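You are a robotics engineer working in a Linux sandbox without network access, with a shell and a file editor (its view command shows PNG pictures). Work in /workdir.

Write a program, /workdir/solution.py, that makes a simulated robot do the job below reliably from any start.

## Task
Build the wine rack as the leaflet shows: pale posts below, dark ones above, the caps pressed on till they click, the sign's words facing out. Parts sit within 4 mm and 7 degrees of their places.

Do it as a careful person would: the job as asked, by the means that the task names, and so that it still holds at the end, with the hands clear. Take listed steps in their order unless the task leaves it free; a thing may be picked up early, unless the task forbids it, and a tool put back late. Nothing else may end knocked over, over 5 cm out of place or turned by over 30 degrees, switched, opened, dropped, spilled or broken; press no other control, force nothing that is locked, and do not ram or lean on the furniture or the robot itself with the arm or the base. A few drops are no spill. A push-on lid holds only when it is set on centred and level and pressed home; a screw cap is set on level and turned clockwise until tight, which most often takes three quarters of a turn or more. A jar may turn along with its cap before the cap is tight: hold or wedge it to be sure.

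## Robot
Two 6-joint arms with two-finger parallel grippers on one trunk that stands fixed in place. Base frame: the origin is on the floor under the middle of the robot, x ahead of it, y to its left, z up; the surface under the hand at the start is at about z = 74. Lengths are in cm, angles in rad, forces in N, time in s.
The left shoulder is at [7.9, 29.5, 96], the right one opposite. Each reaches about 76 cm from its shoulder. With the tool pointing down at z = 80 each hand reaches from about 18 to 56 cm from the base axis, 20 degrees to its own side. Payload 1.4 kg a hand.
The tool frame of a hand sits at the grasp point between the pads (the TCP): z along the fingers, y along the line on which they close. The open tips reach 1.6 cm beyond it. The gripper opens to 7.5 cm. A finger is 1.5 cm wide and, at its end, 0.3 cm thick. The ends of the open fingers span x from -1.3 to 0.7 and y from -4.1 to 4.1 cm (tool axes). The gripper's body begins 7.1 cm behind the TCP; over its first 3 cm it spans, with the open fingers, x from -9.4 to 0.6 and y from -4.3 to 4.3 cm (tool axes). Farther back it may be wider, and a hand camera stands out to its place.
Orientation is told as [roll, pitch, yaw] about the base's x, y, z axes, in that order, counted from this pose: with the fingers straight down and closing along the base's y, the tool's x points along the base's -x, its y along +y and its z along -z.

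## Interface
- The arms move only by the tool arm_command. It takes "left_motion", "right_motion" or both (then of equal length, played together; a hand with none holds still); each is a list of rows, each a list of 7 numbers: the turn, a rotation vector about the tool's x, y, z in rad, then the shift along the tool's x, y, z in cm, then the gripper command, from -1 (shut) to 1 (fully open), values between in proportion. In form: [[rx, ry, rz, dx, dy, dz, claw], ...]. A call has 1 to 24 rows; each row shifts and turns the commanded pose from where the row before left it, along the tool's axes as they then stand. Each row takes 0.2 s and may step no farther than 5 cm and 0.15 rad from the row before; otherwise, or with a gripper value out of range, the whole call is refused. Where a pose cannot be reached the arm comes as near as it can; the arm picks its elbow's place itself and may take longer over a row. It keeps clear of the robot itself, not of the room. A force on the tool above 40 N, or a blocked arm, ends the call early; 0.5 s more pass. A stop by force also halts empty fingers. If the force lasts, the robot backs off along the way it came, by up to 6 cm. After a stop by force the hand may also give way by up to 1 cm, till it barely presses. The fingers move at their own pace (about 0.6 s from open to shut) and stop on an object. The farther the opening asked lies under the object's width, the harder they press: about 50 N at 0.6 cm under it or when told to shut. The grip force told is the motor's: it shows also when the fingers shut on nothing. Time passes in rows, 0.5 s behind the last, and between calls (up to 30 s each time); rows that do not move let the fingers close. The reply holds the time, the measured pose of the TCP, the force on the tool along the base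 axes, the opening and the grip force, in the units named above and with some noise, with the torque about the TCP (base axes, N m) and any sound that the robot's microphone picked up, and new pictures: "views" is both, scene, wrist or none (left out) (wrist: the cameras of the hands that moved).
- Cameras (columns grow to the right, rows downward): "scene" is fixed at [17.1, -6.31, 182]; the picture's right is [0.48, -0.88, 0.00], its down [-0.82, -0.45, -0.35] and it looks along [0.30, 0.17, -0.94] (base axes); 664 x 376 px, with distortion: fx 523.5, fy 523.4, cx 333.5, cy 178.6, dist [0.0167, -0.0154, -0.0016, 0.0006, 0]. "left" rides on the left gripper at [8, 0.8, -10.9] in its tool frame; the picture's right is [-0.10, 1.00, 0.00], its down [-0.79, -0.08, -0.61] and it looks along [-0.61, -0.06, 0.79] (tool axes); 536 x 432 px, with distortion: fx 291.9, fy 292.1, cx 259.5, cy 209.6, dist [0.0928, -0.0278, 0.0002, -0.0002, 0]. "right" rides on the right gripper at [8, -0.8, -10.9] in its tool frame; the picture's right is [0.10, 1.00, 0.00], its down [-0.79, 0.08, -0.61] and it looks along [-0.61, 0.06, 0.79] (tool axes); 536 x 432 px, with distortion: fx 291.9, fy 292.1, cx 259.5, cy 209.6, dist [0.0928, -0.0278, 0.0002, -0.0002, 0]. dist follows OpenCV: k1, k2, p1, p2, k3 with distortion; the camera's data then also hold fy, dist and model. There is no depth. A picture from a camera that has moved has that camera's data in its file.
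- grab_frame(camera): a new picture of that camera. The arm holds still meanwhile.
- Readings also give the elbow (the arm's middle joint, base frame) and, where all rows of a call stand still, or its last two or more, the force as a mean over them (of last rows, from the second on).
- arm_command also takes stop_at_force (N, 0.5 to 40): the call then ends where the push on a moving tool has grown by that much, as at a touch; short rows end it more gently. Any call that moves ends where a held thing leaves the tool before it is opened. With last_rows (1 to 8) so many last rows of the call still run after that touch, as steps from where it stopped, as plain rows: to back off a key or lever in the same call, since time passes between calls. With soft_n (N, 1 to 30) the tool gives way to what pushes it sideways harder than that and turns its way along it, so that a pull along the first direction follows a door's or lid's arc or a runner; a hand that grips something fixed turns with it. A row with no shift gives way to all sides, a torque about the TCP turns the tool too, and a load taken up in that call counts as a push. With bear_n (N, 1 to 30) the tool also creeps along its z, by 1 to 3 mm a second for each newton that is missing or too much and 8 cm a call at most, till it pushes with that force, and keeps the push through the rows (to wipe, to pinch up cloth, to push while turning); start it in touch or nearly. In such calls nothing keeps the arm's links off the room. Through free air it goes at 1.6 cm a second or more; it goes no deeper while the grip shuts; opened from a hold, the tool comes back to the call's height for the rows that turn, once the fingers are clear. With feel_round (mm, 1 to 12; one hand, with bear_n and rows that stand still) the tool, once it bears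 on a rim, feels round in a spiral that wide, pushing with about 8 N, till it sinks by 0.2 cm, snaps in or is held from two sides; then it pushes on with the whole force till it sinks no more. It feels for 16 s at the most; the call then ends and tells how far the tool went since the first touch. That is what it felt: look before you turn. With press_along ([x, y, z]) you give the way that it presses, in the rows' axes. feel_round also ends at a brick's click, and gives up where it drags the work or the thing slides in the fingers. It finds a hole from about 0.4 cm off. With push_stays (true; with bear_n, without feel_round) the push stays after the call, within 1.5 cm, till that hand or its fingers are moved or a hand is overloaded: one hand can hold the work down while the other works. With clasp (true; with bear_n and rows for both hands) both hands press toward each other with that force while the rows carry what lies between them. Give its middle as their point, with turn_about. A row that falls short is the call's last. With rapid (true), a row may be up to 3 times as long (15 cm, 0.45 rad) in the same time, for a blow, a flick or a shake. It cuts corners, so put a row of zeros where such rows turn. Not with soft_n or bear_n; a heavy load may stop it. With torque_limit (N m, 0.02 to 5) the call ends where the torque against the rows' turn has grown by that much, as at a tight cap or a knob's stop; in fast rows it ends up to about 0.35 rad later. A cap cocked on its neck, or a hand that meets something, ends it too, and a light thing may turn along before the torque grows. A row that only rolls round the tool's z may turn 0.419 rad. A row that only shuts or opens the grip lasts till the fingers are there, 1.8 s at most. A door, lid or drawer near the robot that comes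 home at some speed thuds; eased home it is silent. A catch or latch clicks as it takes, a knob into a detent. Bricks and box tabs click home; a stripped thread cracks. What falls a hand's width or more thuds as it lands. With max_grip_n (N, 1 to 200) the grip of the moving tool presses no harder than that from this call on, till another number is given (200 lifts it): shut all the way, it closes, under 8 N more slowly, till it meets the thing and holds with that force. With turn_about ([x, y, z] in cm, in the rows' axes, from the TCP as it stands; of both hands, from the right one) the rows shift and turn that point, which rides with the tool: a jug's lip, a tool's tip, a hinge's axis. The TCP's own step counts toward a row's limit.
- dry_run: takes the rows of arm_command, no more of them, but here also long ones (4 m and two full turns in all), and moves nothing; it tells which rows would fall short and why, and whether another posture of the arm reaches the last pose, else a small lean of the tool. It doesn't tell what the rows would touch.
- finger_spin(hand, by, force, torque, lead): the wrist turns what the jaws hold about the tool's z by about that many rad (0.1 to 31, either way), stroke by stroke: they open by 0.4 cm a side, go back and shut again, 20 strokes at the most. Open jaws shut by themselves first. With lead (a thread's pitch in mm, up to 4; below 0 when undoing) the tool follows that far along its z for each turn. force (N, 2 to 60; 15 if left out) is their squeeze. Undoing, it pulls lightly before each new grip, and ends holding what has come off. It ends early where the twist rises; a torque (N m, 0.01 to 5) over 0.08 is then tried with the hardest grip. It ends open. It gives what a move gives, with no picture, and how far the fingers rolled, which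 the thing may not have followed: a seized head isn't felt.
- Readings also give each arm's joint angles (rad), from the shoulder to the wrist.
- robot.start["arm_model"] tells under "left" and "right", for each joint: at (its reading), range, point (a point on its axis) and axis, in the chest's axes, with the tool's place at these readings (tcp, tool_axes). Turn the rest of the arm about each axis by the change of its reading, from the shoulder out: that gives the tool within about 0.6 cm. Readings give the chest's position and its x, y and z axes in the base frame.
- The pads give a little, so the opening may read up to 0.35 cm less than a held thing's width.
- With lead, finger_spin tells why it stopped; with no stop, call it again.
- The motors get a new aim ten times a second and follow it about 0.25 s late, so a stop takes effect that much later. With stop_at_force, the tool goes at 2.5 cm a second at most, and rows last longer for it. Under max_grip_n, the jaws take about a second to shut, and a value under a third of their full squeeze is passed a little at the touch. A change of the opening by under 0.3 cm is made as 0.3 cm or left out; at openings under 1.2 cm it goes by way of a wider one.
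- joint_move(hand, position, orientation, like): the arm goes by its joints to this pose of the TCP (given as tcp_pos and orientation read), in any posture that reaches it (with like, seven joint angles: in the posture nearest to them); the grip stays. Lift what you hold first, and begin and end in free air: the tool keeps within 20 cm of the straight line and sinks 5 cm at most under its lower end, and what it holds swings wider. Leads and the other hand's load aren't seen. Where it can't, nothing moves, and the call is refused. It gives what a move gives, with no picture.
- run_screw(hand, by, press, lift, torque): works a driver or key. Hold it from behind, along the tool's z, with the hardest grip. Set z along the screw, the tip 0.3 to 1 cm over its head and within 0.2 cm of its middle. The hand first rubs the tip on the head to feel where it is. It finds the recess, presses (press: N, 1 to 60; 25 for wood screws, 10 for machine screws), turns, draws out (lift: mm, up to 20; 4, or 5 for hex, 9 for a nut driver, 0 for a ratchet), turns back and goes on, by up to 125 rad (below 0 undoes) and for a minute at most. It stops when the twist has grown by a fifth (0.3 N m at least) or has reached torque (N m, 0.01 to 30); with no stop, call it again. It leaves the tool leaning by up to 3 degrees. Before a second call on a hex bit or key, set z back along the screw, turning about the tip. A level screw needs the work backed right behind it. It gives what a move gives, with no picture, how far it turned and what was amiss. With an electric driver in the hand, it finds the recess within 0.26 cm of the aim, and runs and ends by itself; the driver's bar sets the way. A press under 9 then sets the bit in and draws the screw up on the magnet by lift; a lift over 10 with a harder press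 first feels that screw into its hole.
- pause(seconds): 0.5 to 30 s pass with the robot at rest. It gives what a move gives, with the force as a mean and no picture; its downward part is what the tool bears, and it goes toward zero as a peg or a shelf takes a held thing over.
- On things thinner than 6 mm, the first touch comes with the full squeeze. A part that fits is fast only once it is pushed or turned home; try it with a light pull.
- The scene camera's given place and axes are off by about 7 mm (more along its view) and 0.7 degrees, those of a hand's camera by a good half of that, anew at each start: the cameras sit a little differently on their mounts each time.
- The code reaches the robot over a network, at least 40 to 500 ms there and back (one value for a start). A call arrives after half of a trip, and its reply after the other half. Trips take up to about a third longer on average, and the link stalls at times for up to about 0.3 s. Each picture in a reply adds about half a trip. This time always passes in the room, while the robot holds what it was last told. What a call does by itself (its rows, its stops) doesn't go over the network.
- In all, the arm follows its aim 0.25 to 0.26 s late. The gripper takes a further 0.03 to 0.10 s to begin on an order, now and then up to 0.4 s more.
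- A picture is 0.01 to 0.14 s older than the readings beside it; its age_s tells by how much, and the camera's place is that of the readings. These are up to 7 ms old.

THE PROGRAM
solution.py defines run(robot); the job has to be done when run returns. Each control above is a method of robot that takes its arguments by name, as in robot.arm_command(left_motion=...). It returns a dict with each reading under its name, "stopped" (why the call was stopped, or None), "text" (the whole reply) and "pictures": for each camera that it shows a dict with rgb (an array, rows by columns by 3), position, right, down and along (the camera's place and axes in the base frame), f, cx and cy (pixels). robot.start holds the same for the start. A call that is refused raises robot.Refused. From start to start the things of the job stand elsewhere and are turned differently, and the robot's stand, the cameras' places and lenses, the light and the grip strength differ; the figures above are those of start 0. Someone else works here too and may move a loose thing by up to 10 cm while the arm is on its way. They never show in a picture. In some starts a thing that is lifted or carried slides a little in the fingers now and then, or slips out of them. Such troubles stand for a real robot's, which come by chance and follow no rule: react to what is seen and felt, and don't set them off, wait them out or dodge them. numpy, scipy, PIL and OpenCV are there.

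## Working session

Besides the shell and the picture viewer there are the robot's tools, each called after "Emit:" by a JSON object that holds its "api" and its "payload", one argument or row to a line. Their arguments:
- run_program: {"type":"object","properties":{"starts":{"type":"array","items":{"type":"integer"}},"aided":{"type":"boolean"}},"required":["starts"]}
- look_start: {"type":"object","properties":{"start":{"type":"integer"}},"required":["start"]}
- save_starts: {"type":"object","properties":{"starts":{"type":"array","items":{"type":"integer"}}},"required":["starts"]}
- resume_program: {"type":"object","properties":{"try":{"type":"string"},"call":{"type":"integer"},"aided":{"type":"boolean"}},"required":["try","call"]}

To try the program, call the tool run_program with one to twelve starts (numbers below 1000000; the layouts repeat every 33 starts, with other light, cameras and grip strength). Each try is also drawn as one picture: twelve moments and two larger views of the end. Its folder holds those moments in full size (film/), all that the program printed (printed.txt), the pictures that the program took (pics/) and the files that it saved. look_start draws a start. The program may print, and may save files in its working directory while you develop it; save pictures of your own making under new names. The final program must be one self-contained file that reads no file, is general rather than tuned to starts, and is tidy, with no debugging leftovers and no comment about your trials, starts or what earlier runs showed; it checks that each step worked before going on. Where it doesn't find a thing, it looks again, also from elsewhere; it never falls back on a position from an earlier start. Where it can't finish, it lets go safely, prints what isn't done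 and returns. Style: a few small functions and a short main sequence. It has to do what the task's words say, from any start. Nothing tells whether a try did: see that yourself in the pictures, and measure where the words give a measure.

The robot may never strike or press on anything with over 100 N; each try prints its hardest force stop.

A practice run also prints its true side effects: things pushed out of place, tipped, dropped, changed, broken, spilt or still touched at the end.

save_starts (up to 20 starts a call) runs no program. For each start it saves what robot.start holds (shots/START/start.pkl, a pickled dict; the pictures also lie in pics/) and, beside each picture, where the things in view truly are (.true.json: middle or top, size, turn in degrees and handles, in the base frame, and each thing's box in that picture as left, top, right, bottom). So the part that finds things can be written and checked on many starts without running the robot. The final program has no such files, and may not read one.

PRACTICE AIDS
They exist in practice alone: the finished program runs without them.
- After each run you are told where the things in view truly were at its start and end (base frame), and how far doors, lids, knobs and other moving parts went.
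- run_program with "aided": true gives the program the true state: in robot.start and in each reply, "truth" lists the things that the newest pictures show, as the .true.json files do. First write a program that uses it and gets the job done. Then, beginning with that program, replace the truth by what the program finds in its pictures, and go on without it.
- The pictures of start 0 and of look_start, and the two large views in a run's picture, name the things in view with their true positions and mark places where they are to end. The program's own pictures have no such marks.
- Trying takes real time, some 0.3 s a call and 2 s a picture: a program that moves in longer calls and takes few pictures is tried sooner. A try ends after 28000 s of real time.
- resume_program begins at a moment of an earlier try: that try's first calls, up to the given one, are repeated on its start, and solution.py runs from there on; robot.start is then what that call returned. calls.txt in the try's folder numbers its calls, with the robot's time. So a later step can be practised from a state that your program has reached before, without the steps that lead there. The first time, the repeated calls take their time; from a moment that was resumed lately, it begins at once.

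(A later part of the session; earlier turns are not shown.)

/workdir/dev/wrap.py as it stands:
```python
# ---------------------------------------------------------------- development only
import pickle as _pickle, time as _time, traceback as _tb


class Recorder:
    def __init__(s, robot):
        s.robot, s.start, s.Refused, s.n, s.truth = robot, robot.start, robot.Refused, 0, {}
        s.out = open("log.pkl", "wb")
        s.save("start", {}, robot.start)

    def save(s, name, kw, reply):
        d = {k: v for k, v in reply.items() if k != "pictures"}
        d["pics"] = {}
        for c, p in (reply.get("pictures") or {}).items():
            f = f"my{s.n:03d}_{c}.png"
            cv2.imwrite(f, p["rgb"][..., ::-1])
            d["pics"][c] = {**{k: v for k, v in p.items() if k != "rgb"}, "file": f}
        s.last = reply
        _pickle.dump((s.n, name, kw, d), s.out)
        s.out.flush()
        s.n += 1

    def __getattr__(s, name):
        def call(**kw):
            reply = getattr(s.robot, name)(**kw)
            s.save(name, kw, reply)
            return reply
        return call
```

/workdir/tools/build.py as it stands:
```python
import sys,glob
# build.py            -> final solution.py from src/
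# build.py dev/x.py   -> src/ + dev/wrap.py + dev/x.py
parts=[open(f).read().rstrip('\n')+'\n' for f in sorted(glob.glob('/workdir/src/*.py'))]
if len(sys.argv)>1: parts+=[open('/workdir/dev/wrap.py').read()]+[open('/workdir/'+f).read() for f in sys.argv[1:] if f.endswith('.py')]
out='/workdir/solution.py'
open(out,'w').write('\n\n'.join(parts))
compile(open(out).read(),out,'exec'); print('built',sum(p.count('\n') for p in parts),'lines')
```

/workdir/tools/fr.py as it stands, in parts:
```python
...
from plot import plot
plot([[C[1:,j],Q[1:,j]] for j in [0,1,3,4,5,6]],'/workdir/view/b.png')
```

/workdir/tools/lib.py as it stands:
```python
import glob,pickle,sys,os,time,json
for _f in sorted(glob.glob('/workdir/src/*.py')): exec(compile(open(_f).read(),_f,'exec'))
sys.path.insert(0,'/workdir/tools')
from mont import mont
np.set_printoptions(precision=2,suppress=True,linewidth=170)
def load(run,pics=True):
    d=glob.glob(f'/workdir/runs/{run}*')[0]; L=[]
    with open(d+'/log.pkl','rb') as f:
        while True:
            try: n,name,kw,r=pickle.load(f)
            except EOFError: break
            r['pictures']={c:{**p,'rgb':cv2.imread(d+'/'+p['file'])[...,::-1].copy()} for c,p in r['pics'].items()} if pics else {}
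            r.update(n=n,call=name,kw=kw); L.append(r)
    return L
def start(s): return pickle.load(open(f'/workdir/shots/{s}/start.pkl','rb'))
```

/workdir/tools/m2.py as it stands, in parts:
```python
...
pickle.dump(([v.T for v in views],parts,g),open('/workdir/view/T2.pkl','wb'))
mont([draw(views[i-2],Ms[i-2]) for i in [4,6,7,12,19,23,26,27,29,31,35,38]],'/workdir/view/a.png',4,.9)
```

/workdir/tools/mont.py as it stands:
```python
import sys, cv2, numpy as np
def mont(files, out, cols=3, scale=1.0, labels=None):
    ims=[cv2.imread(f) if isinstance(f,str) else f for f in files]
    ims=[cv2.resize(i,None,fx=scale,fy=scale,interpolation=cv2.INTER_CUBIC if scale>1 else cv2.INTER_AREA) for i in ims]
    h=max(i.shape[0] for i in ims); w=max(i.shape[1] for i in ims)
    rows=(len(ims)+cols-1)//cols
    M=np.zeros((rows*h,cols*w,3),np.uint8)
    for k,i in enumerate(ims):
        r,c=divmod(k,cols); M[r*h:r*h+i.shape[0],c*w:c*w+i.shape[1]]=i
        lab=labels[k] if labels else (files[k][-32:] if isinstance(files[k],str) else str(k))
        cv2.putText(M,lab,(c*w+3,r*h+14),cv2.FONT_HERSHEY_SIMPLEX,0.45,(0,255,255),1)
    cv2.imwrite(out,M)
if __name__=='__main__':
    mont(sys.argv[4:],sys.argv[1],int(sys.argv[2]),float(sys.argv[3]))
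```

Emit:
{"api": "run_program", "payload": {
  "starts": [0,2,3,4,7,12,13,15,23,29,30,32],
  "aided": true
}}

```text
start 0: the program ran to its end; ended at 22 s after 8 calls; force stops 0; side effects: none; picture: runs/008_start0/film.png
truly, at the start (base frame, cm): rack base middle [48.2, 10.8, 77.0], turned -95.0 degrees; scalloped rail middle [26.6, 40.7, 75.4], turned -97.0 degrees; scalloped rail middle [34.3, 45.6, 75.4], turned -93.0 degrees; scalloped rail middle [40.6, 47.0, 75.4], turned -88.0 degrees; scalloped rail middle [45.8, 47.5, 75.4], turned -90.0 degrees; scalloped rail middle [51.1, 46.1, 75.4], turned -95.0 degrees; scalloped rail middle [58.8, 46.4, 75.4], turned -84.0 degrees; dark post middle [61.2, -15.2, 80.6], turned -98.0 degrees; dark post middle [60.5, -20.4, 80.6], turned -98.0 degrees; dark post middle [59.7, -25.5, 80.6], turned -98.0 degrees; dark post middle [59.0, -30.7, 80.6], turned -98.0 degrees; pale post middle [55.3, -14.3, 80.6], turned -98.0 degrees; pale post middle [54.5, -19.5, 80.6], turned -98.0 degrees; pale post middle [53.8, -24.6, 80.6], turned -98.0 degrees; pale post middle [53.0, -29.8, 80.6], turned -98.0 degrees; slate sign middle [34.2, -18.1, 76.5], turned -65.0 degrees
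truly, at the end (base frame, cm): rack base middle [48.2, 10.8, 77.0], turned -95.0 degrees; scalloped rail middle [26.6, 40.7, 75.4], turned -97.0 degrees; scalloped rail middle [34.3, 45.6, 75.4], turned -93.0 degrees; scalloped rail middle [40.6, 47.0, 75.4], turned -88.0 degrees; scalloped rail middle [45.8, 47.5, 75.4], turned -90.0 degrees; scalloped rail middle [51.1, 46.1, 75.4], turned -95.0 degrees; scalloped rail middle [58.8, 46.4, 75.4], turned -84.0 degrees; dark post middle [61.2, -15.2, 80.6], turned -98.0 degrees; dark post middle [60.5, -20.4, 80.6], turned -98.0 degrees; dark post middle [59.7, -25.5, 80.6], turned -98.0 degrees; dark post middle [59.0, -30.7, 80.6], turned -98.0 degrees; pale post middle [55.3, -14.3, 80.6], turned -98.0 degrees; pale post middle [54.5, -19.5, 80.6], turned -98.0 degrees; pale post middle [53.8, -24.6, 80.6], turned -98.0 degrees; pale post middle [53.0, -29.8, 80.6], turned -98.0 degrees; slate sign middle [34.2, -18.1, 76.5], turned -65.0 degrees

start 2: the program ran to its end; ended at 20 s after 8 calls; force stops 0; side effects: none; picture: runs/008_start2/film.png
truly, at the start (base frame, cm): rack base middle [41.7, 11.8, 77.0], turned 85.0 degrees; scalloped rail middle [23.9, 32.3, 75.4], turned 83.0 degrees; scalloped rail middle [30.1, 47.0, 75.4], turned -88.0 degrees; scalloped rail middle [36.2, 50.1, 75.4], turned -91.0 degrees; scalloped rail middle [41.5, 47.2, 75.4], turned -90.0 degrees; scalloped rail middle [46.4, 47.5, 75.4], turned -90.0 degrees; scalloped rail middle [51.1, 48.1, 75.4], turned -91.0 degrees; dark post middle [50.0, -11.7, 80.6], turned -90.0 degrees; dark post middle [50.0, -16.9, 80.6], turned -90.0 degrees; dark post middle [50.0, -22.1, 80.6], turned -90.0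 degrees; dark post middle [50.0, -27.3, 80.6], turned -90.0 degrees; pale post middle [44.0, -11.7, 80.6], turned -90.0 degrees; pale post middle [44.0, -16.9, 80.6], turned -90.0 degrees; pale post middle [44.0, -22.1, 80.6], turned -90.0 degrees; pale post middle [44.0, -27.3, 80.6], turned -90.0 degrees; slate sign middle [28.7, -12.0, 76.5], turned -73.0 degrees
truly, at the end (base frame, cm): rack base middle [41.7, 11.8, 77.0], turned 85.0 degrees; scalloped rail middle [23.9, 32.3, 75.4], turned 83.0 degrees; scalloped rail middle [30.1, 47.0, 75.4], turned -88.0 degrees; scalloped rail middle [36.2, 50.1, 75.4], turned -91.0 degrees; scalloped rail middle [41.5, 47.2, 75.4], turned -90.0 degrees; scalloped rail middle [46.4, 47.5, 75.4], turned -90.0 degrees; scalloped rail middle [51.1, 48.1, 75.4], turned -91.0 degrees; dark post middle [50.0, -11.7, 80.6], turned -90.0 degrees; dark post middle [50.0, -16.9, 80.6], turned -90.0 degrees; dark post middle [50.0, -22.1, 80.6], turned -90.0 degrees; dark post middle [50.0, -27.3, 80.6], turned -90.0 degrees; pale post middle [44.0, -11.7, 80.6], turned -90.0 degrees; pale post middle [44.0, -16.9, 80.6], turned -90.0 degrees; pale post middle [44.0, -22.1, 80.6], turned -90.0 degrees; pale post middle [44.0, -27.3, 80.6], turned -90.0 degrees; slate sign middle [28.7, -12.0, 76.5], turned -73.0 degrees

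start 3: the program ran to its end; ended at 17 s after 8 calls; force stops 0; side effects: none; picture: runs/008_start3/film.png
truly, at the start (base frame, cm): rack base middle [48.6, 2.6, 77.0], turned 172.0 degrees; scalloped rail middle [33.0, 32.5, 75.4], turned -97.0 degrees; scalloped rail middle [40.1, 34.3, 75.4], turned -90.0 degrees; scalloped rail middle [45.9, 34.9, 75.4], turned -91.0 degrees; scalloped rail middle [50.6, 38.9, 75.4], turned -92.0 degrees; scalloped rail middle [56.4, 36.4, 75.4], turned -91.0 degrees; scalloped rail middle [63.8, 46.4, 75.4], turned -102.0 degrees; dark post middle [58.4, -19.3, 80.6], turned -92.0 degrees; dark post middle [58.2, -24.5, 80.6], turned -92.0 degrees; dark post middle [58.1, -29.7, 80.6], turned -92.0 degrees; dark post middle [57.9, -34.9, 80.6], turned -92.0 degrees; pale post middle [52.4, -19.1, 80.6], turned -92.0 degrees; pale post middle [52.2, -24.3, 80.6], turned -92.0 degrees; pale post middle [52.1, -29.5, 80.6], turned -92.0 degrees; pale post middle [51.9, -34.7, 80.6], turned -92.0 degrees; slate sign middle [36.7, -21.9, 76.5], turned -79.0 degrees
truly, at the end (base frame, cm): rack base middle [48.6, 2.6, 77.0], turned 172.0 degrees; scalloped rail middle [33.0, 32.5, 75.4], turned -97.0 degrees; scalloped rail middle [40.1, 34.3, 75.4], turned -90.0 degrees; scalloped rail middle [45.9, 34.9, 75.4], turned -91.0 degrees; scalloped rail middle [50.6, 38.9, 75.4], turned -92.0 degrees; scalloped rail middle [56.4, 36.4, 75.4], turned -91.0 degrees; scalloped rail middle [63.8, 46.4, 75.4], turned -102.0 degrees; dark post middle [58.4, -19.3, 80.6], turned -92.0 degrees; dark post middle [58.2, -24.5, 80.6], turned -92.0 degrees; dark post middle [58.1, -29.7, 80.6], turned -92.0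 degrees; dark post middle [57.9, -34.9, 80.6], turned -92.0 degrees; pale post middle [52.4, -19.1, 80.6], turned -92.0 degrees; pale post middle [52.2, -24.3, 80.6], turned -92.0 degrees; pale post middle [52.1, -29.5, 80.6], turned -92.0 degrees; pale post middle [51.9, -34.7, 80.6], turned -92.0 degrees; slate sign middle [36.7, -21.9, 76.5], turned -79.0 degrees

start 4: the program ran to its end; ended at 17 s after 8 calls; force stops 0; side effects: none; picture: runs/008_start4/film.png
truly, at the start (base frame, cm): rack base middle [35.3, 12.7, 77.0], turned -90.0 degrees; scalloped rail middle [23.0, 47.6, 75.4], turned -94.0 degrees; scalloped rail middle [29.7, 47.3, 75.4], turned -86.0 degrees; scalloped rail middle [35.6, 46.9, 75.4], turned -87.0 degrees; scalloped rail middle [40.9, 46.9, 75.4], turned -90.0 degrees; scalloped rail middle [47.7, 47.7, 75.4], turned -89.0 degrees; scalloped rail middle [54.8, 46.2, 75.4], turned -93.0 degrees; dark post middle [48.1, -14.8, 80.6], turned -79.0 degrees; dark post middle [49.1, -19.9, 80.6], turned -79.0 degrees; dark post middle [50.1, -25.0, 80.6], turned -79.0 degrees; dark post middle [51.1, -30.1, 80.6], turned -79.0 degrees; pale post middle [42.2, -15.9, 80.6], turned -79.0 degrees; pale post middle [43.2, -21.0, 80.6], turned -79.0 degrees; pale post middle [44.2, -26.1, 80.6], turned -79.0 degrees; pale post middle [45.2, -31.2, 80.6], turned -79.0 degrees; slate sign middle [23.2, -13.3, 76.5], turned -72.0 degrees
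truly, at the end (base frame, cm): rack base middle [35.3, 12.7, 77.0], turned -90.0 degrees; scalloped rail middle [23.0, 47.6, 75.4], turned -94.0 degrees; scalloped rail middle [29.7, 47.3, 75.4], turned -86.0 degrees; scalloped rail middle [35.6, 46.9, 75.4], turned -87.0 degrees; scalloped rail middle [40.9, 46.9, 75.4], turned -90.0 degrees; scalloped rail middle [47.7, 47.7, 75.4], turned -89.0 degrees; scalloped rail middle [54.8, 46.2, 75.4], turned -93.0 degrees; dark post middle [48.1, -14.8, 80.6], turned -79.0 degrees; dark post middle [49.1, -19.9, 80.6], turned -79.0 degrees; dark post middle [50.1, -25.0, 80.6], turned -79.0 degrees; dark post middle [51.1, -30.1, 80.6], turned -79.0 degrees; pale post middle [42.2, -15.9, 80.6], turned -79.0 degrees; pale post middle [43.2, -21.0, 80.6], turned -79.0 degrees; pale post middle [44.2, -26.1, 80.6], turned -79.0 degrees; pale post middle [45.2, -31.2, 80.6], turned -79.0 degrees; slate sign middle [23.2, -13.3, 76.5], turned -72.0 degrees

start 7: the program ran to its end; ended at 17 s after 8 calls; force stops 0; side effects: none; picture: runs/008_start7/film.png
truly, at the start (base frame, cm): rack base middle [46.8, -2.2, 77.0], turned -88.0 degrees; scalloped rail middle [32.9, 30.4, 75.4], turned -87.0 degrees; scalloped rail middle [38.0, 34.3, 75.4], turned -91.0 degrees; scalloped rail middle [42.4, 34.9, 75.4], turned -89.0 degrees; scalloped rail middle [47.4, 32.1, 75.4], turned -86.0 degrees; scalloped rail middle [55.2, 31.8, 75.4], turned -85.0 degrees; scalloped rail middle [62.9, 28.2, 75.4], turned -87.0 degrees; dark post middle [60.0, -26.7, 80.6], turned -90.0 degrees; dark post middle [60.0, -31.9, 80.6], turned -90.0 degrees; dark post middle [60.0, -37.1, 80.6], turned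 -90.0 degrees; dark post middle [60.0, -42.3, 80.6], turned -90.0 degrees; pale post middle [54.0, -26.7, 80.6], turned -90.0 degrees; pale post middle [54.0, -31.9, 80.6], turned -90.0 degrees; pale post middle [54.0, -37.1, 80.6], turned -90.0 degrees; pale post middle [54.0, -42.3, 80.6], turned -90.0 degrees; slate sign middle [37.2, -39.5, 76.5], turned -101.0 degrees
truly, at the end (base frame, cm): rack base middle [46.8, -2.2, 77.0], turned -88.0 degrees; scalloped rail middle [32.9, 30.4, 75.4], turned -87.0 degrees; scalloped rail middle [38.0, 34.3, 75.4], turned -91.0 degrees; scalloped rail middle [42.4, 34.9, 75.4], turned -89.0 degrees; scalloped rail middle [47.4, 32.1, 75.4], turned -86.0 degrees; scalloped rail middle [55.2, 31.8, 75.4], turned -85.0 degrees; scalloped rail middle [62.9, 28.2, 75.4], turned -87.0 degrees; dark post middle [60.0, -26.7, 80.6], turned -90.0 degrees; dark post middle [60.0, -31.9, 80.6], turned -90.0 degrees; dark post middle [60.0, -37.1, 80.6], turned -90.0 degrees; dark post middle [60.0, -42.3, 80.6], turned -90.0 degrees; pale post middle [54.0, -26.7, 80.6], turned -90.0 degrees; pale post middle [54.0, -31.9, 80.6], turned -90.0 degrees; pale post middle [54.0, -37.1, 80.6], turned -90.0 degrees; pale post middle [54.0, -42.3, 80.6], turned -90.0 degrees; slate sign middle [37.2, -39.5, 76.5], turned -101.0 degrees

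start 12: the program ran to its end; ended at 16 s after 8 calls; force stops 0; side effects: none; picture: runs/008_start12/film.png
truly, at the start (base frame, cm): rack base middle [36.6, -5.7, 77.0], turned -179.0 degrees; scalloped rail middle [24.1, 37.5, 75.4], turned -92.0 degrees; scalloped rail middle [38.5, 34.7, 75.4], turned -82.0 degrees; scalloped rail middle [34.9, 12.2, 75.4], turned -178.0 degrees; scalloped rail middle [62.5, 41.3, 75.4], turned 96.0 degrees; scalloped rail middle [56.4, 31.2, 75.4], turned -90.0 degrees; scalloped rail middle [47.5, 37.3, 75.4], turned -88.0 degrees; dark post middle [50.3, -22.2, 80.6], turned -89.0 degrees; dark post middle [50.4, -27.4, 80.6], turned -89.0 degrees; dark post middle [50.5, -32.6, 80.6], turned -89.0 degrees; dark post middle [50.6, -37.8, 80.6], turned -89.0 degrees; pale post middle [44.3, -22.3, 80.6], turned -89.0 degrees; pale post middle [44.4, -27.5, 80.6], turned -89.0 degrees; pale post middle [44.5, -32.7, 80.6], turned -89.0 degrees; pale post middle [44.6, -37.9, 80.6], turned -89.0 degrees; slate sign middle [26.7, -29.5, 76.5], turned -112.0 degrees
truly, at the end (base frame, cm): rack base middle [36.6, -5.7, 77.0], turned -179.0 degrees; scalloped rail middle [24.1, 37.5, 75.4], turned -92.0 degrees; scalloped rail middle [38.5, 34.7, 75.4], turned -82.0 degrees; scalloped rail middle [34.9, 12.2, 75.4], turned -178.0 degrees; scalloped rail middle [62.5, 41.3, 75.4], turned 96.0 degrees; scalloped rail middle [56.4, 31.2, 75.4], turned -90.0 degrees; scalloped rail middle [47.5, 37.3, 75.4], turned -88.0 degrees; dark post middle [50.3, -22.2, 80.6], turned -89.0 degrees; dark post middle [50.4, -27.4, 80.6], turned -89.0 degrees; dark post middle [50.5, -32.6, 80.6], turned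 -89.0 degrees; dark post middle [50.6, -37.8, 80.6], turned -89.0 degrees; pale post middle [44.3, -22.3, 80.6], turned -89.0 degrees; pale post middle [44.4, -27.5, 80.6], turned -89.0 degrees; pale post middle [44.5, -32.7, 80.6], turned -89.0 degrees; pale post middle [44.6, -37.9, 80.6], turned -89.0 degrees; slate sign middle [26.7, -29.5, 76.5], turned -112.0 degrees

start 13: the program ran to its end; ended at 17 s after 8 calls; force stops 0; side effects: none; picture: runs/008_start13/film.png
truly, at the start (base frame, cm): rack base middle [37.0, 12.3, 77.0], turned 159.0 degrees; scalloped rail middle [23.1, 45.9, 75.4], turned -92.0 degrees; scalloped rail middle [29.1, 48.9, 75.4], turned -92.0 degrees; scalloped rail middle [35.7, 54.8, 75.4], turned 83.0 degrees; scalloped rail middle [46.4, 47.9, 75.4], turned 96.0 degrees; scalloped rail middle [58.6, 49.7, 75.4], turned 88.0 degrees; scalloped rail middle [53.7, 47.8, 75.4], turned -90.0 degrees; dark post middle [50.0, -11.7, 80.6], turned -90.0 degrees; dark post middle [50.0, -16.9, 80.6], turned -90.0 degrees; dark post middle [50.0, -22.1, 80.6], turned -90.0 degrees; dark post middle [50.0, -27.3, 80.6], turned -90.0 degrees; pale post middle [44.0, -11.7, 80.6], turned -90.0 degrees; pale post middle [44.0, -16.9, 80.6], turned -90.0 degrees; pale post middle [44.0, -22.1, 80.6], turned -90.0 degrees; pale post middle [44.0, -27.3, 80.6], turned -90.0 degrees; slate sign middle [27.5, -19.2, 76.5], turned -90.0 degrees
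truly, at the end (base frame, cm): rack base middle [37.0, 12.3, 77.0], turned 159.0 degrees; scalloped rail middle [23.1, 45.9, 75.4], turned -92.0 degrees; scalloped rail middle [29.1, 48.9, 75.4], turned -92.0 degrees; scalloped rail middle [35.7, 54.8, 75.4], turned 83.0 degrees; scalloped rail middle [46.4, 47.9, 75.4], turned 96.0 degrees; scalloped rail middle [58.6, 49.7, 75.4], turned 88.0 degrees; scalloped rail middle [53.7, 47.8, 75.4], turned -90.0 degrees; dark post middle [50.0, -11.7, 80.6], turned -90.0 degrees; dark post middle [50.0, -16.9, 80.6], turned -90.0 degrees; dark post middle [50.0, -22.1, 80.6], turned -90.0 degrees; dark post middle [50.0, -27.3, 80.6], turned -90.0 degrees; pale post middle [44.0, -11.7, 80.6], turned -90.0 degrees; pale post middle [44.0, -16.9, 80.6], turned -90.0 degrees; pale post middle [44.0, -22.1, 80.6], turned -90.0 degrees; pale post middle [44.0, -27.3, 80.6], turned -90.0 degrees; slate sign middle [27.5, -19.2, 76.5], turned -90.0 degrees

start 15: the program ran to its end; ended at 23 s after 8 calls; force stops 0; side effects: none; picture: runs/008_start15/film.png
truly, at the start (base frame, cm): rack base middle [45.6, 4.4, 77.0], turned 15.0 degrees; scalloped rail middle [28.7, 39.6, 75.4], turned -86.0 degrees; scalloped rail middle [35.0, 41.1, 75.4], turned -91.0 degrees; scalloped rail middle [41.2, 43.6, 75.4], turned -94.0 degrees; scalloped rail middle [46.4, 48.0, 75.4], turned -90.0 degrees; scalloped rail middle [51.0, 38.3, 75.4], turned -88.0 degrees; scalloped rail middle [55.8, 44.0, 75.4], turned -90.0 degrees; dark post middle [51.9, -21.1, 80.6], turned -85.0 degrees; dark post middle [52.3, -26.3, 80.6], turned -85.0 degrees; dark post middle [52.8, -31.4, 80.6], turned -85.0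 degrees; dark post middle [53.2, -36.6, 80.6], turned -85.0 degrees; pale post middle [45.9, -21.6, 80.6], turned -85.0 degrees; pale post middle [46.4, -26.8, 80.6], turned -85.0 degrees; pale post middle [46.8, -32.0, 80.6], turned -85.0 degrees; pale post middle [47.3, -37.1, 80.6], turned -85.0 degrees; slate sign middle [32.0, -24.2, 76.5], turned -86.0 degrees
truly, at the end (base frame, cm): rack base middle [45.6, 4.4, 77.0], turned 15.0 degrees; scalloped rail middle [28.7, 39.6, 75.4], turned -86.0 degrees; scalloped rail middle [35.0, 41.1, 75.4], turned -91.0 degrees; scalloped rail middle [41.2, 43.6, 75.4], turned -94.0 degrees; scalloped rail middle [46.4, 48.0, 75.4], turned -90.0 degrees; scalloped rail middle [51.0, 38.3, 75.4], turned -88.0 degrees; scalloped rail middle [55.8, 44.0, 75.4], turned -90.0 degrees; dark post middle [51.9, -21.1, 80.6], turned -85.0 degrees; dark post middle [52.3, -26.3, 80.6], turned -85.0 degrees; dark post middle [52.8, -31.4, 80.6], turned -85.0 degrees; dark post middle [53.2, -36.6, 80.6], turned -85.0 degrees; pale post middle [45.9, -21.6, 80.6], turned -85.0 degrees; pale post middle [46.4, -26.8, 80.6], turned -85.0 degrees; pale post middle [46.8, -32.0, 80.6], turned -85.0 degrees; pale post middle [47.3, -37.1, 80.6], turned -85.0 degrees; slate sign middle [32.0, -24.2, 76.5], turned -86.0 degrees

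start 23: the program ran to its end; ended at 17 s after 8 calls; force stops 0; side effects: none; picture: runs/008_start23/film.png
truly, at the start (base frame, cm): rack base middle [51.6, 2.5, 77.0], turned 78.0 degrees; scalloped rail middle [30.8, 43.3, 75.4], turned 91.0 degrees; scalloped rail middle [36.3, 37.6, 75.4], turned -88.0 degrees; scalloped rail middle [42.7, 38.7, 75.4], turned -85.0 degrees; scalloped rail middle [49.4, 39.0, 75.4], turned -89.0 degrees; scalloped rail middle [55.5, 39.8, 75.4], turned -95.0 degrees; scalloped rail middle [61.3, 39.8, 75.4], turned -89.0 degrees; dark post middle [60.8, -22.3, 80.6], turned -78.0 degrees; dark post middle [61.9, -27.4, 80.6], turned -78.0 degrees; dark post middle [62.9, -32.5, 80.6], turned -78.0 degrees; dark post middle [64.0, -37.6, 80.6], turned -78.0 degrees; pale post middle [54.9, -23.6, 80.6], turned -78.0 degrees; pale post middle [56.0, -28.7, 80.6], turned -78.0 degrees; pale post middle [57.1, -33.8, 80.6], turned -78.0 degrees; pale post middle [58.1, -38.8, 80.6], turned -78.0 degrees; slate sign middle [34.2, -32.2, 76.5], turned -81.0 degrees
truly, at the end (base frame, cm): rack base middle [51.6, 2.5, 77.0], turned 78.0 degrees; scalloped rail middle [30.8, 43.3, 75.4], turned 91.0 degrees; scalloped rail middle [36.3, 37.6, 75.4], turned -88.0 degrees; scalloped rail middle [42.7, 38.7, 75.4], turned -85.0 degrees; scalloped rail middle [49.4, 39.0, 75.4], turned -89.0 degrees; scalloped rail middle [55.5, 39.8, 75.4], turned -95.0 degrees; scalloped rail middle [61.3, 39.8, 75.4], turned -89.0 degrees; dark post middle [60.8, -22.3, 80.6], turned -78.0 degrees; dark post middle [61.9, -27.4, 80.6], turned -78.0 degrees; dark post middle [62.9, -32.5, 80.6], turned -78.0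 degrees; dark post middle [64.0, -37.6, 80.6], turned -78.0 degrees; pale post middle [54.9, -23.6, 80.6], turned -78.0 degrees; pale post middle [56.0, -28.7, 80.6], turned -78.0 degrees; pale post middle [57.1, -33.8, 80.6], turned -78.0 degrees; pale post middle [58.1, -38.8, 80.6], turned -78.0 degrees; slate sign middle [34.2, -32.2, 76.5], turned -81.0 degrees

start 29: the program ran to its end; ended at 18 s after 8 calls; force stops 0; side effects: none; picture: runs/008_start29/film.png
truly, at the start (base frame, cm): rack base middle [40.8, 9.3, 77.0], turned -26.0 degrees; scalloped rail middle [30.2, 44.7, 75.4], turned -91.0 degrees; scalloped rail middle [34.6, 42.5, 75.4], turned -90.0 degrees; scalloped rail middle [41.1, 45.5, 75.4], turned 85.0 degrees; scalloped rail middle [45.8, 42.5, 75.4], turned -90.0 degrees; scalloped rail middle [50.9, 45.2, 75.4], turned -88.0 degrees; scalloped rail middle [58.9, 43.2, 75.4], turned -80.0 degrees; dark post middle [55.0, -16.7, 80.6], turned -90.0 degrees; dark post middle [55.0, -21.9, 80.6], turned -90.0 degrees; dark post middle [55.0, -27.1, 80.6], turned -90.0 degrees; dark post middle [55.0, -32.3, 80.6], turned -90.0 degrees; pale post middle [49.0, -16.7, 80.6], turned -90.0 degrees; pale post middle [49.0, -21.9, 80.6], turned -90.0 degrees; pale post middle [49.0, -27.1, 80.6], turned -90.0 degrees; pale post middle [49.0, -32.3, 80.6], turned -90.0 degrees; slate sign middle [29.6, -15.5, 76.5], turned -113.0 degrees
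truly, at the end (base frame, cm): rack base middle [40.8, 9.3, 77.0], turned -26.0 degrees; scalloped rail middle [30.2, 44.7, 75.4], turned -91.0 degrees; scalloped rail middle [34.6, 42.5, 75.4], turned -90.0 degrees; scalloped rail middle [41.1, 45.5, 75.4], turned 85.0 degrees; scalloped rail middle [45.8, 42.5, 75.4], turned -90.0 degrees; scalloped rail middle [50.9, 45.2, 75.4], turned -88.0 degrees; scalloped rail middle [58.9, 43.2, 75.4], turned -80.0 degrees; dark post middle [55.0, -16.7, 80.6], turned -90.0 degrees; dark post middle [55.0, -21.9, 80.6], turned -90.0 degrees; dark post middle [55.0, -27.1, 80.6], turned -90.0 degrees; dark post middle [55.0, -32.3, 80.6], turned -90.0 degrees; pale post middle [49.0, -16.7, 80.6], turned -90.0 degrees; pale post middle [49.0, -21.9, 80.6], turned -90.0 degrees; pale post middle [49.0, -27.1, 80.6], turned -90.0 degrees; pale post middle [49.0, -32.3, 80.6], turned -90.0 degrees; slate sign middle [29.6, -15.5, 76.5], turned -113.0 degrees

start 30: the program ran to its end; ended at 19 s after 8 calls; force stops 0; side effects: none; picture: runs/008_start30/film.png
truly, at the start (base frame, cm): rack base middle [42.8, -2.4, 77.0], turned -176.0 degrees; scalloped rail middle [28.0, 31.5, 75.4], turned -99.0 degrees; scalloped rail middle [34.6, 32.5, 75.4], turned -90.0 degrees; scalloped rail middle [40.3, 27.7, 75.4], turned 84.0 degrees; scalloped rail middle [45.8, 32.5, 75.4], turned -90.0 degrees; scalloped rail middle [50.5, 34.2, 75.4], turned -87.0 degrees; scalloped rail middle [59.0, 30.7, 75.4], turned -90.0 degrees; dark post middle [55.0, -26.7, 80.6], turned -90.0 degrees; dark post middle [55.0, -31.9, 80.6], turned -90.0 degrees; dark post middle [55.0, -37.1, 80.6], turned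 -90.0 degrees; dark post middle [55.0, -42.3, 80.6], turned -90.0 degrees; pale post middle [49.0, -26.7, 80.6], turned -90.0 degrees; pale post middle [49.0, -31.9, 80.6], turned -90.0 degrees; pale post middle [49.0, -37.1, 80.6], turned -90.0 degrees; pale post middle [49.0, -42.3, 80.6], turned -90.0 degrees; slate sign middle [30.5, -34.6, 76.5], turned -92.0 degrees
truly, at the end (base frame, cm): rack base middle [42.8, -2.4, 77.0], turned -176.0 degrees; scalloped rail middle [28.0, 31.5, 75.4], turned -99.0 degrees; scalloped rail middle [34.6, 32.5, 75.4], turned -90.0 degrees; scalloped rail middle [40.3, 27.7, 75.4], turned 84.0 degrees; scalloped rail middle [45.8, 32.5, 75.4], turned -90.0 degrees; scalloped rail middle [50.5, 34.2, 75.4], turned -87.0 degrees; scalloped rail middle [59.0, 30.7, 75.4], turned -90.0 degrees; dark post middle [55.0, -26.7, 80.6], turned -90.0 degrees; dark post middle [55.0, -31.9, 80.6], turned -90.0 degrees; dark post middle [55.0, -37.1, 80.6], turned -90.0 degrees; dark post middle [55.0, -42.3, 80.6], turned -90.0 degrees; pale post middle [49.0, -26.7, 80.6], turned -90.0 degrees; pale post middle [49.0, -31.9, 80.6], turned -90.0 degrees; pale post middle [49.0, -37.1, 80.6], turned -90.0 degrees; pale post middle [49.0, -42.3, 80.6], turned -90.0 degrees; slate sign middle [30.5, -34.6, 76.5], turned -92.0 degrees

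start 32: the program ran to its end; ended at 17 s after 8 calls; force stops 0; side effects: none; picture: runs/008_start32/film.png
truly, at the start (base frame, cm): rack base middle [32.2, 12.2, 77.0], turned -100.0 degrees; scalloped rail middle [25.3, 47.9, 75.4], turned -89.0 degrees; scalloped rail middle [31.1, 48.7, 75.4], turned -91.0 degrees; scalloped rail middle [36.3, 51.2, 75.4], turned 92.0 degrees; scalloped rail middle [40.8, 47.5, 75.4], turned -90.0 degrees; scalloped rail middle [46.0, 48.3, 75.4], turned -89.0 degrees; scalloped rail middle [57.3, 45.0, 75.4], turned 94.0 degrees; dark post middle [47.1, -11.2, 80.6], turned -81.0 degrees; dark post middle [47.9, -16.4, 80.6], turned -81.0 degrees; dark post middle [48.7, -21.5, 80.6], turned -81.0 degrees; dark post middle [49.5, -26.7, 80.6], turned -81.0 degrees; pale post middle [41.2, -12.2, 80.6], turned -81.0 degrees; pale post middle [42.0, -17.3, 80.6], turned -81.0 degrees; pale post middle [42.8, -22.4, 80.6], turned -81.0 degrees; pale post middle [43.6, -27.6, 80.6], turned -81.0 degrees; slate sign middle [24.0, -11.5, 76.5], turned -86.0 degrees
truly, at the end (base frame, cm): rack base middle [32.2, 12.2, 77.0], turned -100.0 degrees; scalloped rail middle [25.3, 47.9, 75.4], turned -89.0 degrees; scalloped rail middle [31.1, 48.7, 75.4], turned -91.0 degrees; scalloped rail middle [36.3, 51.2, 75.4], turned 92.0 degrees; scalloped rail middle [40.8, 47.5, 75.4], turned -90.0 degrees; scalloped rail middle [46.0, 48.3, 75.4], turned -89.0 degrees; scalloped rail middle [57.3, 45.0, 75.4], turned 94.0 degrees; dark post middle [47.1, -11.2, 80.6], turned -81.0 degrees; dark post middle [47.9, -16.4, 80.6], turned -81.0 degrees; dark post middle [48.7, -21.5, 80.6], turned -81.0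 degrees; dark post middle [49.5, -26.7, 80.6], turned -81.0 degrees; pale post middle [41.2, -12.2, 80.6], turned -81.0 degrees; pale post middle [42.0, -17.3, 80.6], turned -81.0 degrees; pale post middle [42.8, -22.4, 80.6], turned -81.0 degrees; pale post middle [43.6, -27.6, 80.6], turned -81.0 degrees; slate sign middle [24.0, -11.5, 76.5], turned -86.0 degrees
```

```bash
cd /workdir; ls -la --time-style=full-iso runs/*/log.pkl runs/*/my000_left.png | cut -c30- | sort -k2,3 | tail -26
```

```text
284 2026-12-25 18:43:09.321891077 +0000 runs/006_start0/log.pkl
771 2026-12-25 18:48:07.721432216 +0000 runs/007_start1/log.pkl
055 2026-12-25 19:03:24.739350452 +0000 runs/008_start32/my000_left.png
035 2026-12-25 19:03:24.746102444 +0000 runs/008_start12/my000_left.png
285 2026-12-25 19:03:28.276704841 +0000 runs/008_start0/my000_left.png
223 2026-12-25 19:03:28.556704828 +0000 runs/008_start29/my000_left.png
906 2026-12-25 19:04:00.508703393 +0000 runs/008_start32/log.pkl
444 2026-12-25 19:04:01.908703331 +0000 runs/008_start12/log.pkl
727 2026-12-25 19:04:07.852703064 +0000 runs/008_start29/log.pkl
883 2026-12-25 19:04:09.410583985 +0000 runs/008_start0/log.pkl
329 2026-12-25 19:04:10.300702954 +0000 runs/008_start7/my000_left.png
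004 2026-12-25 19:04:11.024702921 +0000 runs/008_start2/my000_left.png
474 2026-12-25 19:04:11.496702900 +0000 runs/008_start15/my000_left.png
544 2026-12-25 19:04:13.428702813 +0000 runs/008_start30/my000_left.png
603 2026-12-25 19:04:42.416701511 +0000 runs/008_start7/log.pkl
258 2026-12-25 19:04:44.660701411 +0000 runs/008_start2/log.pkl
417 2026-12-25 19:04:46.692701319 +0000 runs/008_start30/log.pkl
800 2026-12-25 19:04:48.684701230 +0000 runs/008_start15/log.pkl
523 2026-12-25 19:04:48.688701230 +0000 runs/008_start23/my000_left.png
686 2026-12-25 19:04:49.852701177 +0000 runs/008_start13/my000_left.png
794 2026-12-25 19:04:50.604701144 +0000 runs/008_start3/my000_left.png
693 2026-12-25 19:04:53.140701030 +0000 runs/008_start4/my000_left.png
902 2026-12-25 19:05:17.344699943 +0000 runs/008_start13/log.pkl
370 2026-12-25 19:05:17.636699930 +0000 runs/008_start3/log.pkl
464 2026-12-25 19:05:17.636699930 +0000 runs/008_start23/log.pkl
172 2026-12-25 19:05:19.884699829 +0000 runs/008_start4/log.pkl
```

```bash
cd /workdir && python3 - <<'E'
import sys; sys.path.insert(0,'/workdir/tools')
from lib import *
S=[0,2,3,4,7,12,13,15,23,29,30,32]
ims=[cv2.imread(f'runs/008_start{s}/my008_scene.png') for s in S]
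for im,s in zip(ims,S): cv2.putText(im,f's{s}',(40,25),0,.8,(0,255,255),2)
mont(ims,'view/a.png',3,.9)
ims=[cv2.imread(f'runs/008_start7/my00{i}_{h}.png') for h in ('left','right') for i in range(1,7)]
mont(ims,'view/b.png',4,.75)
E
```

```text
(no output)
```

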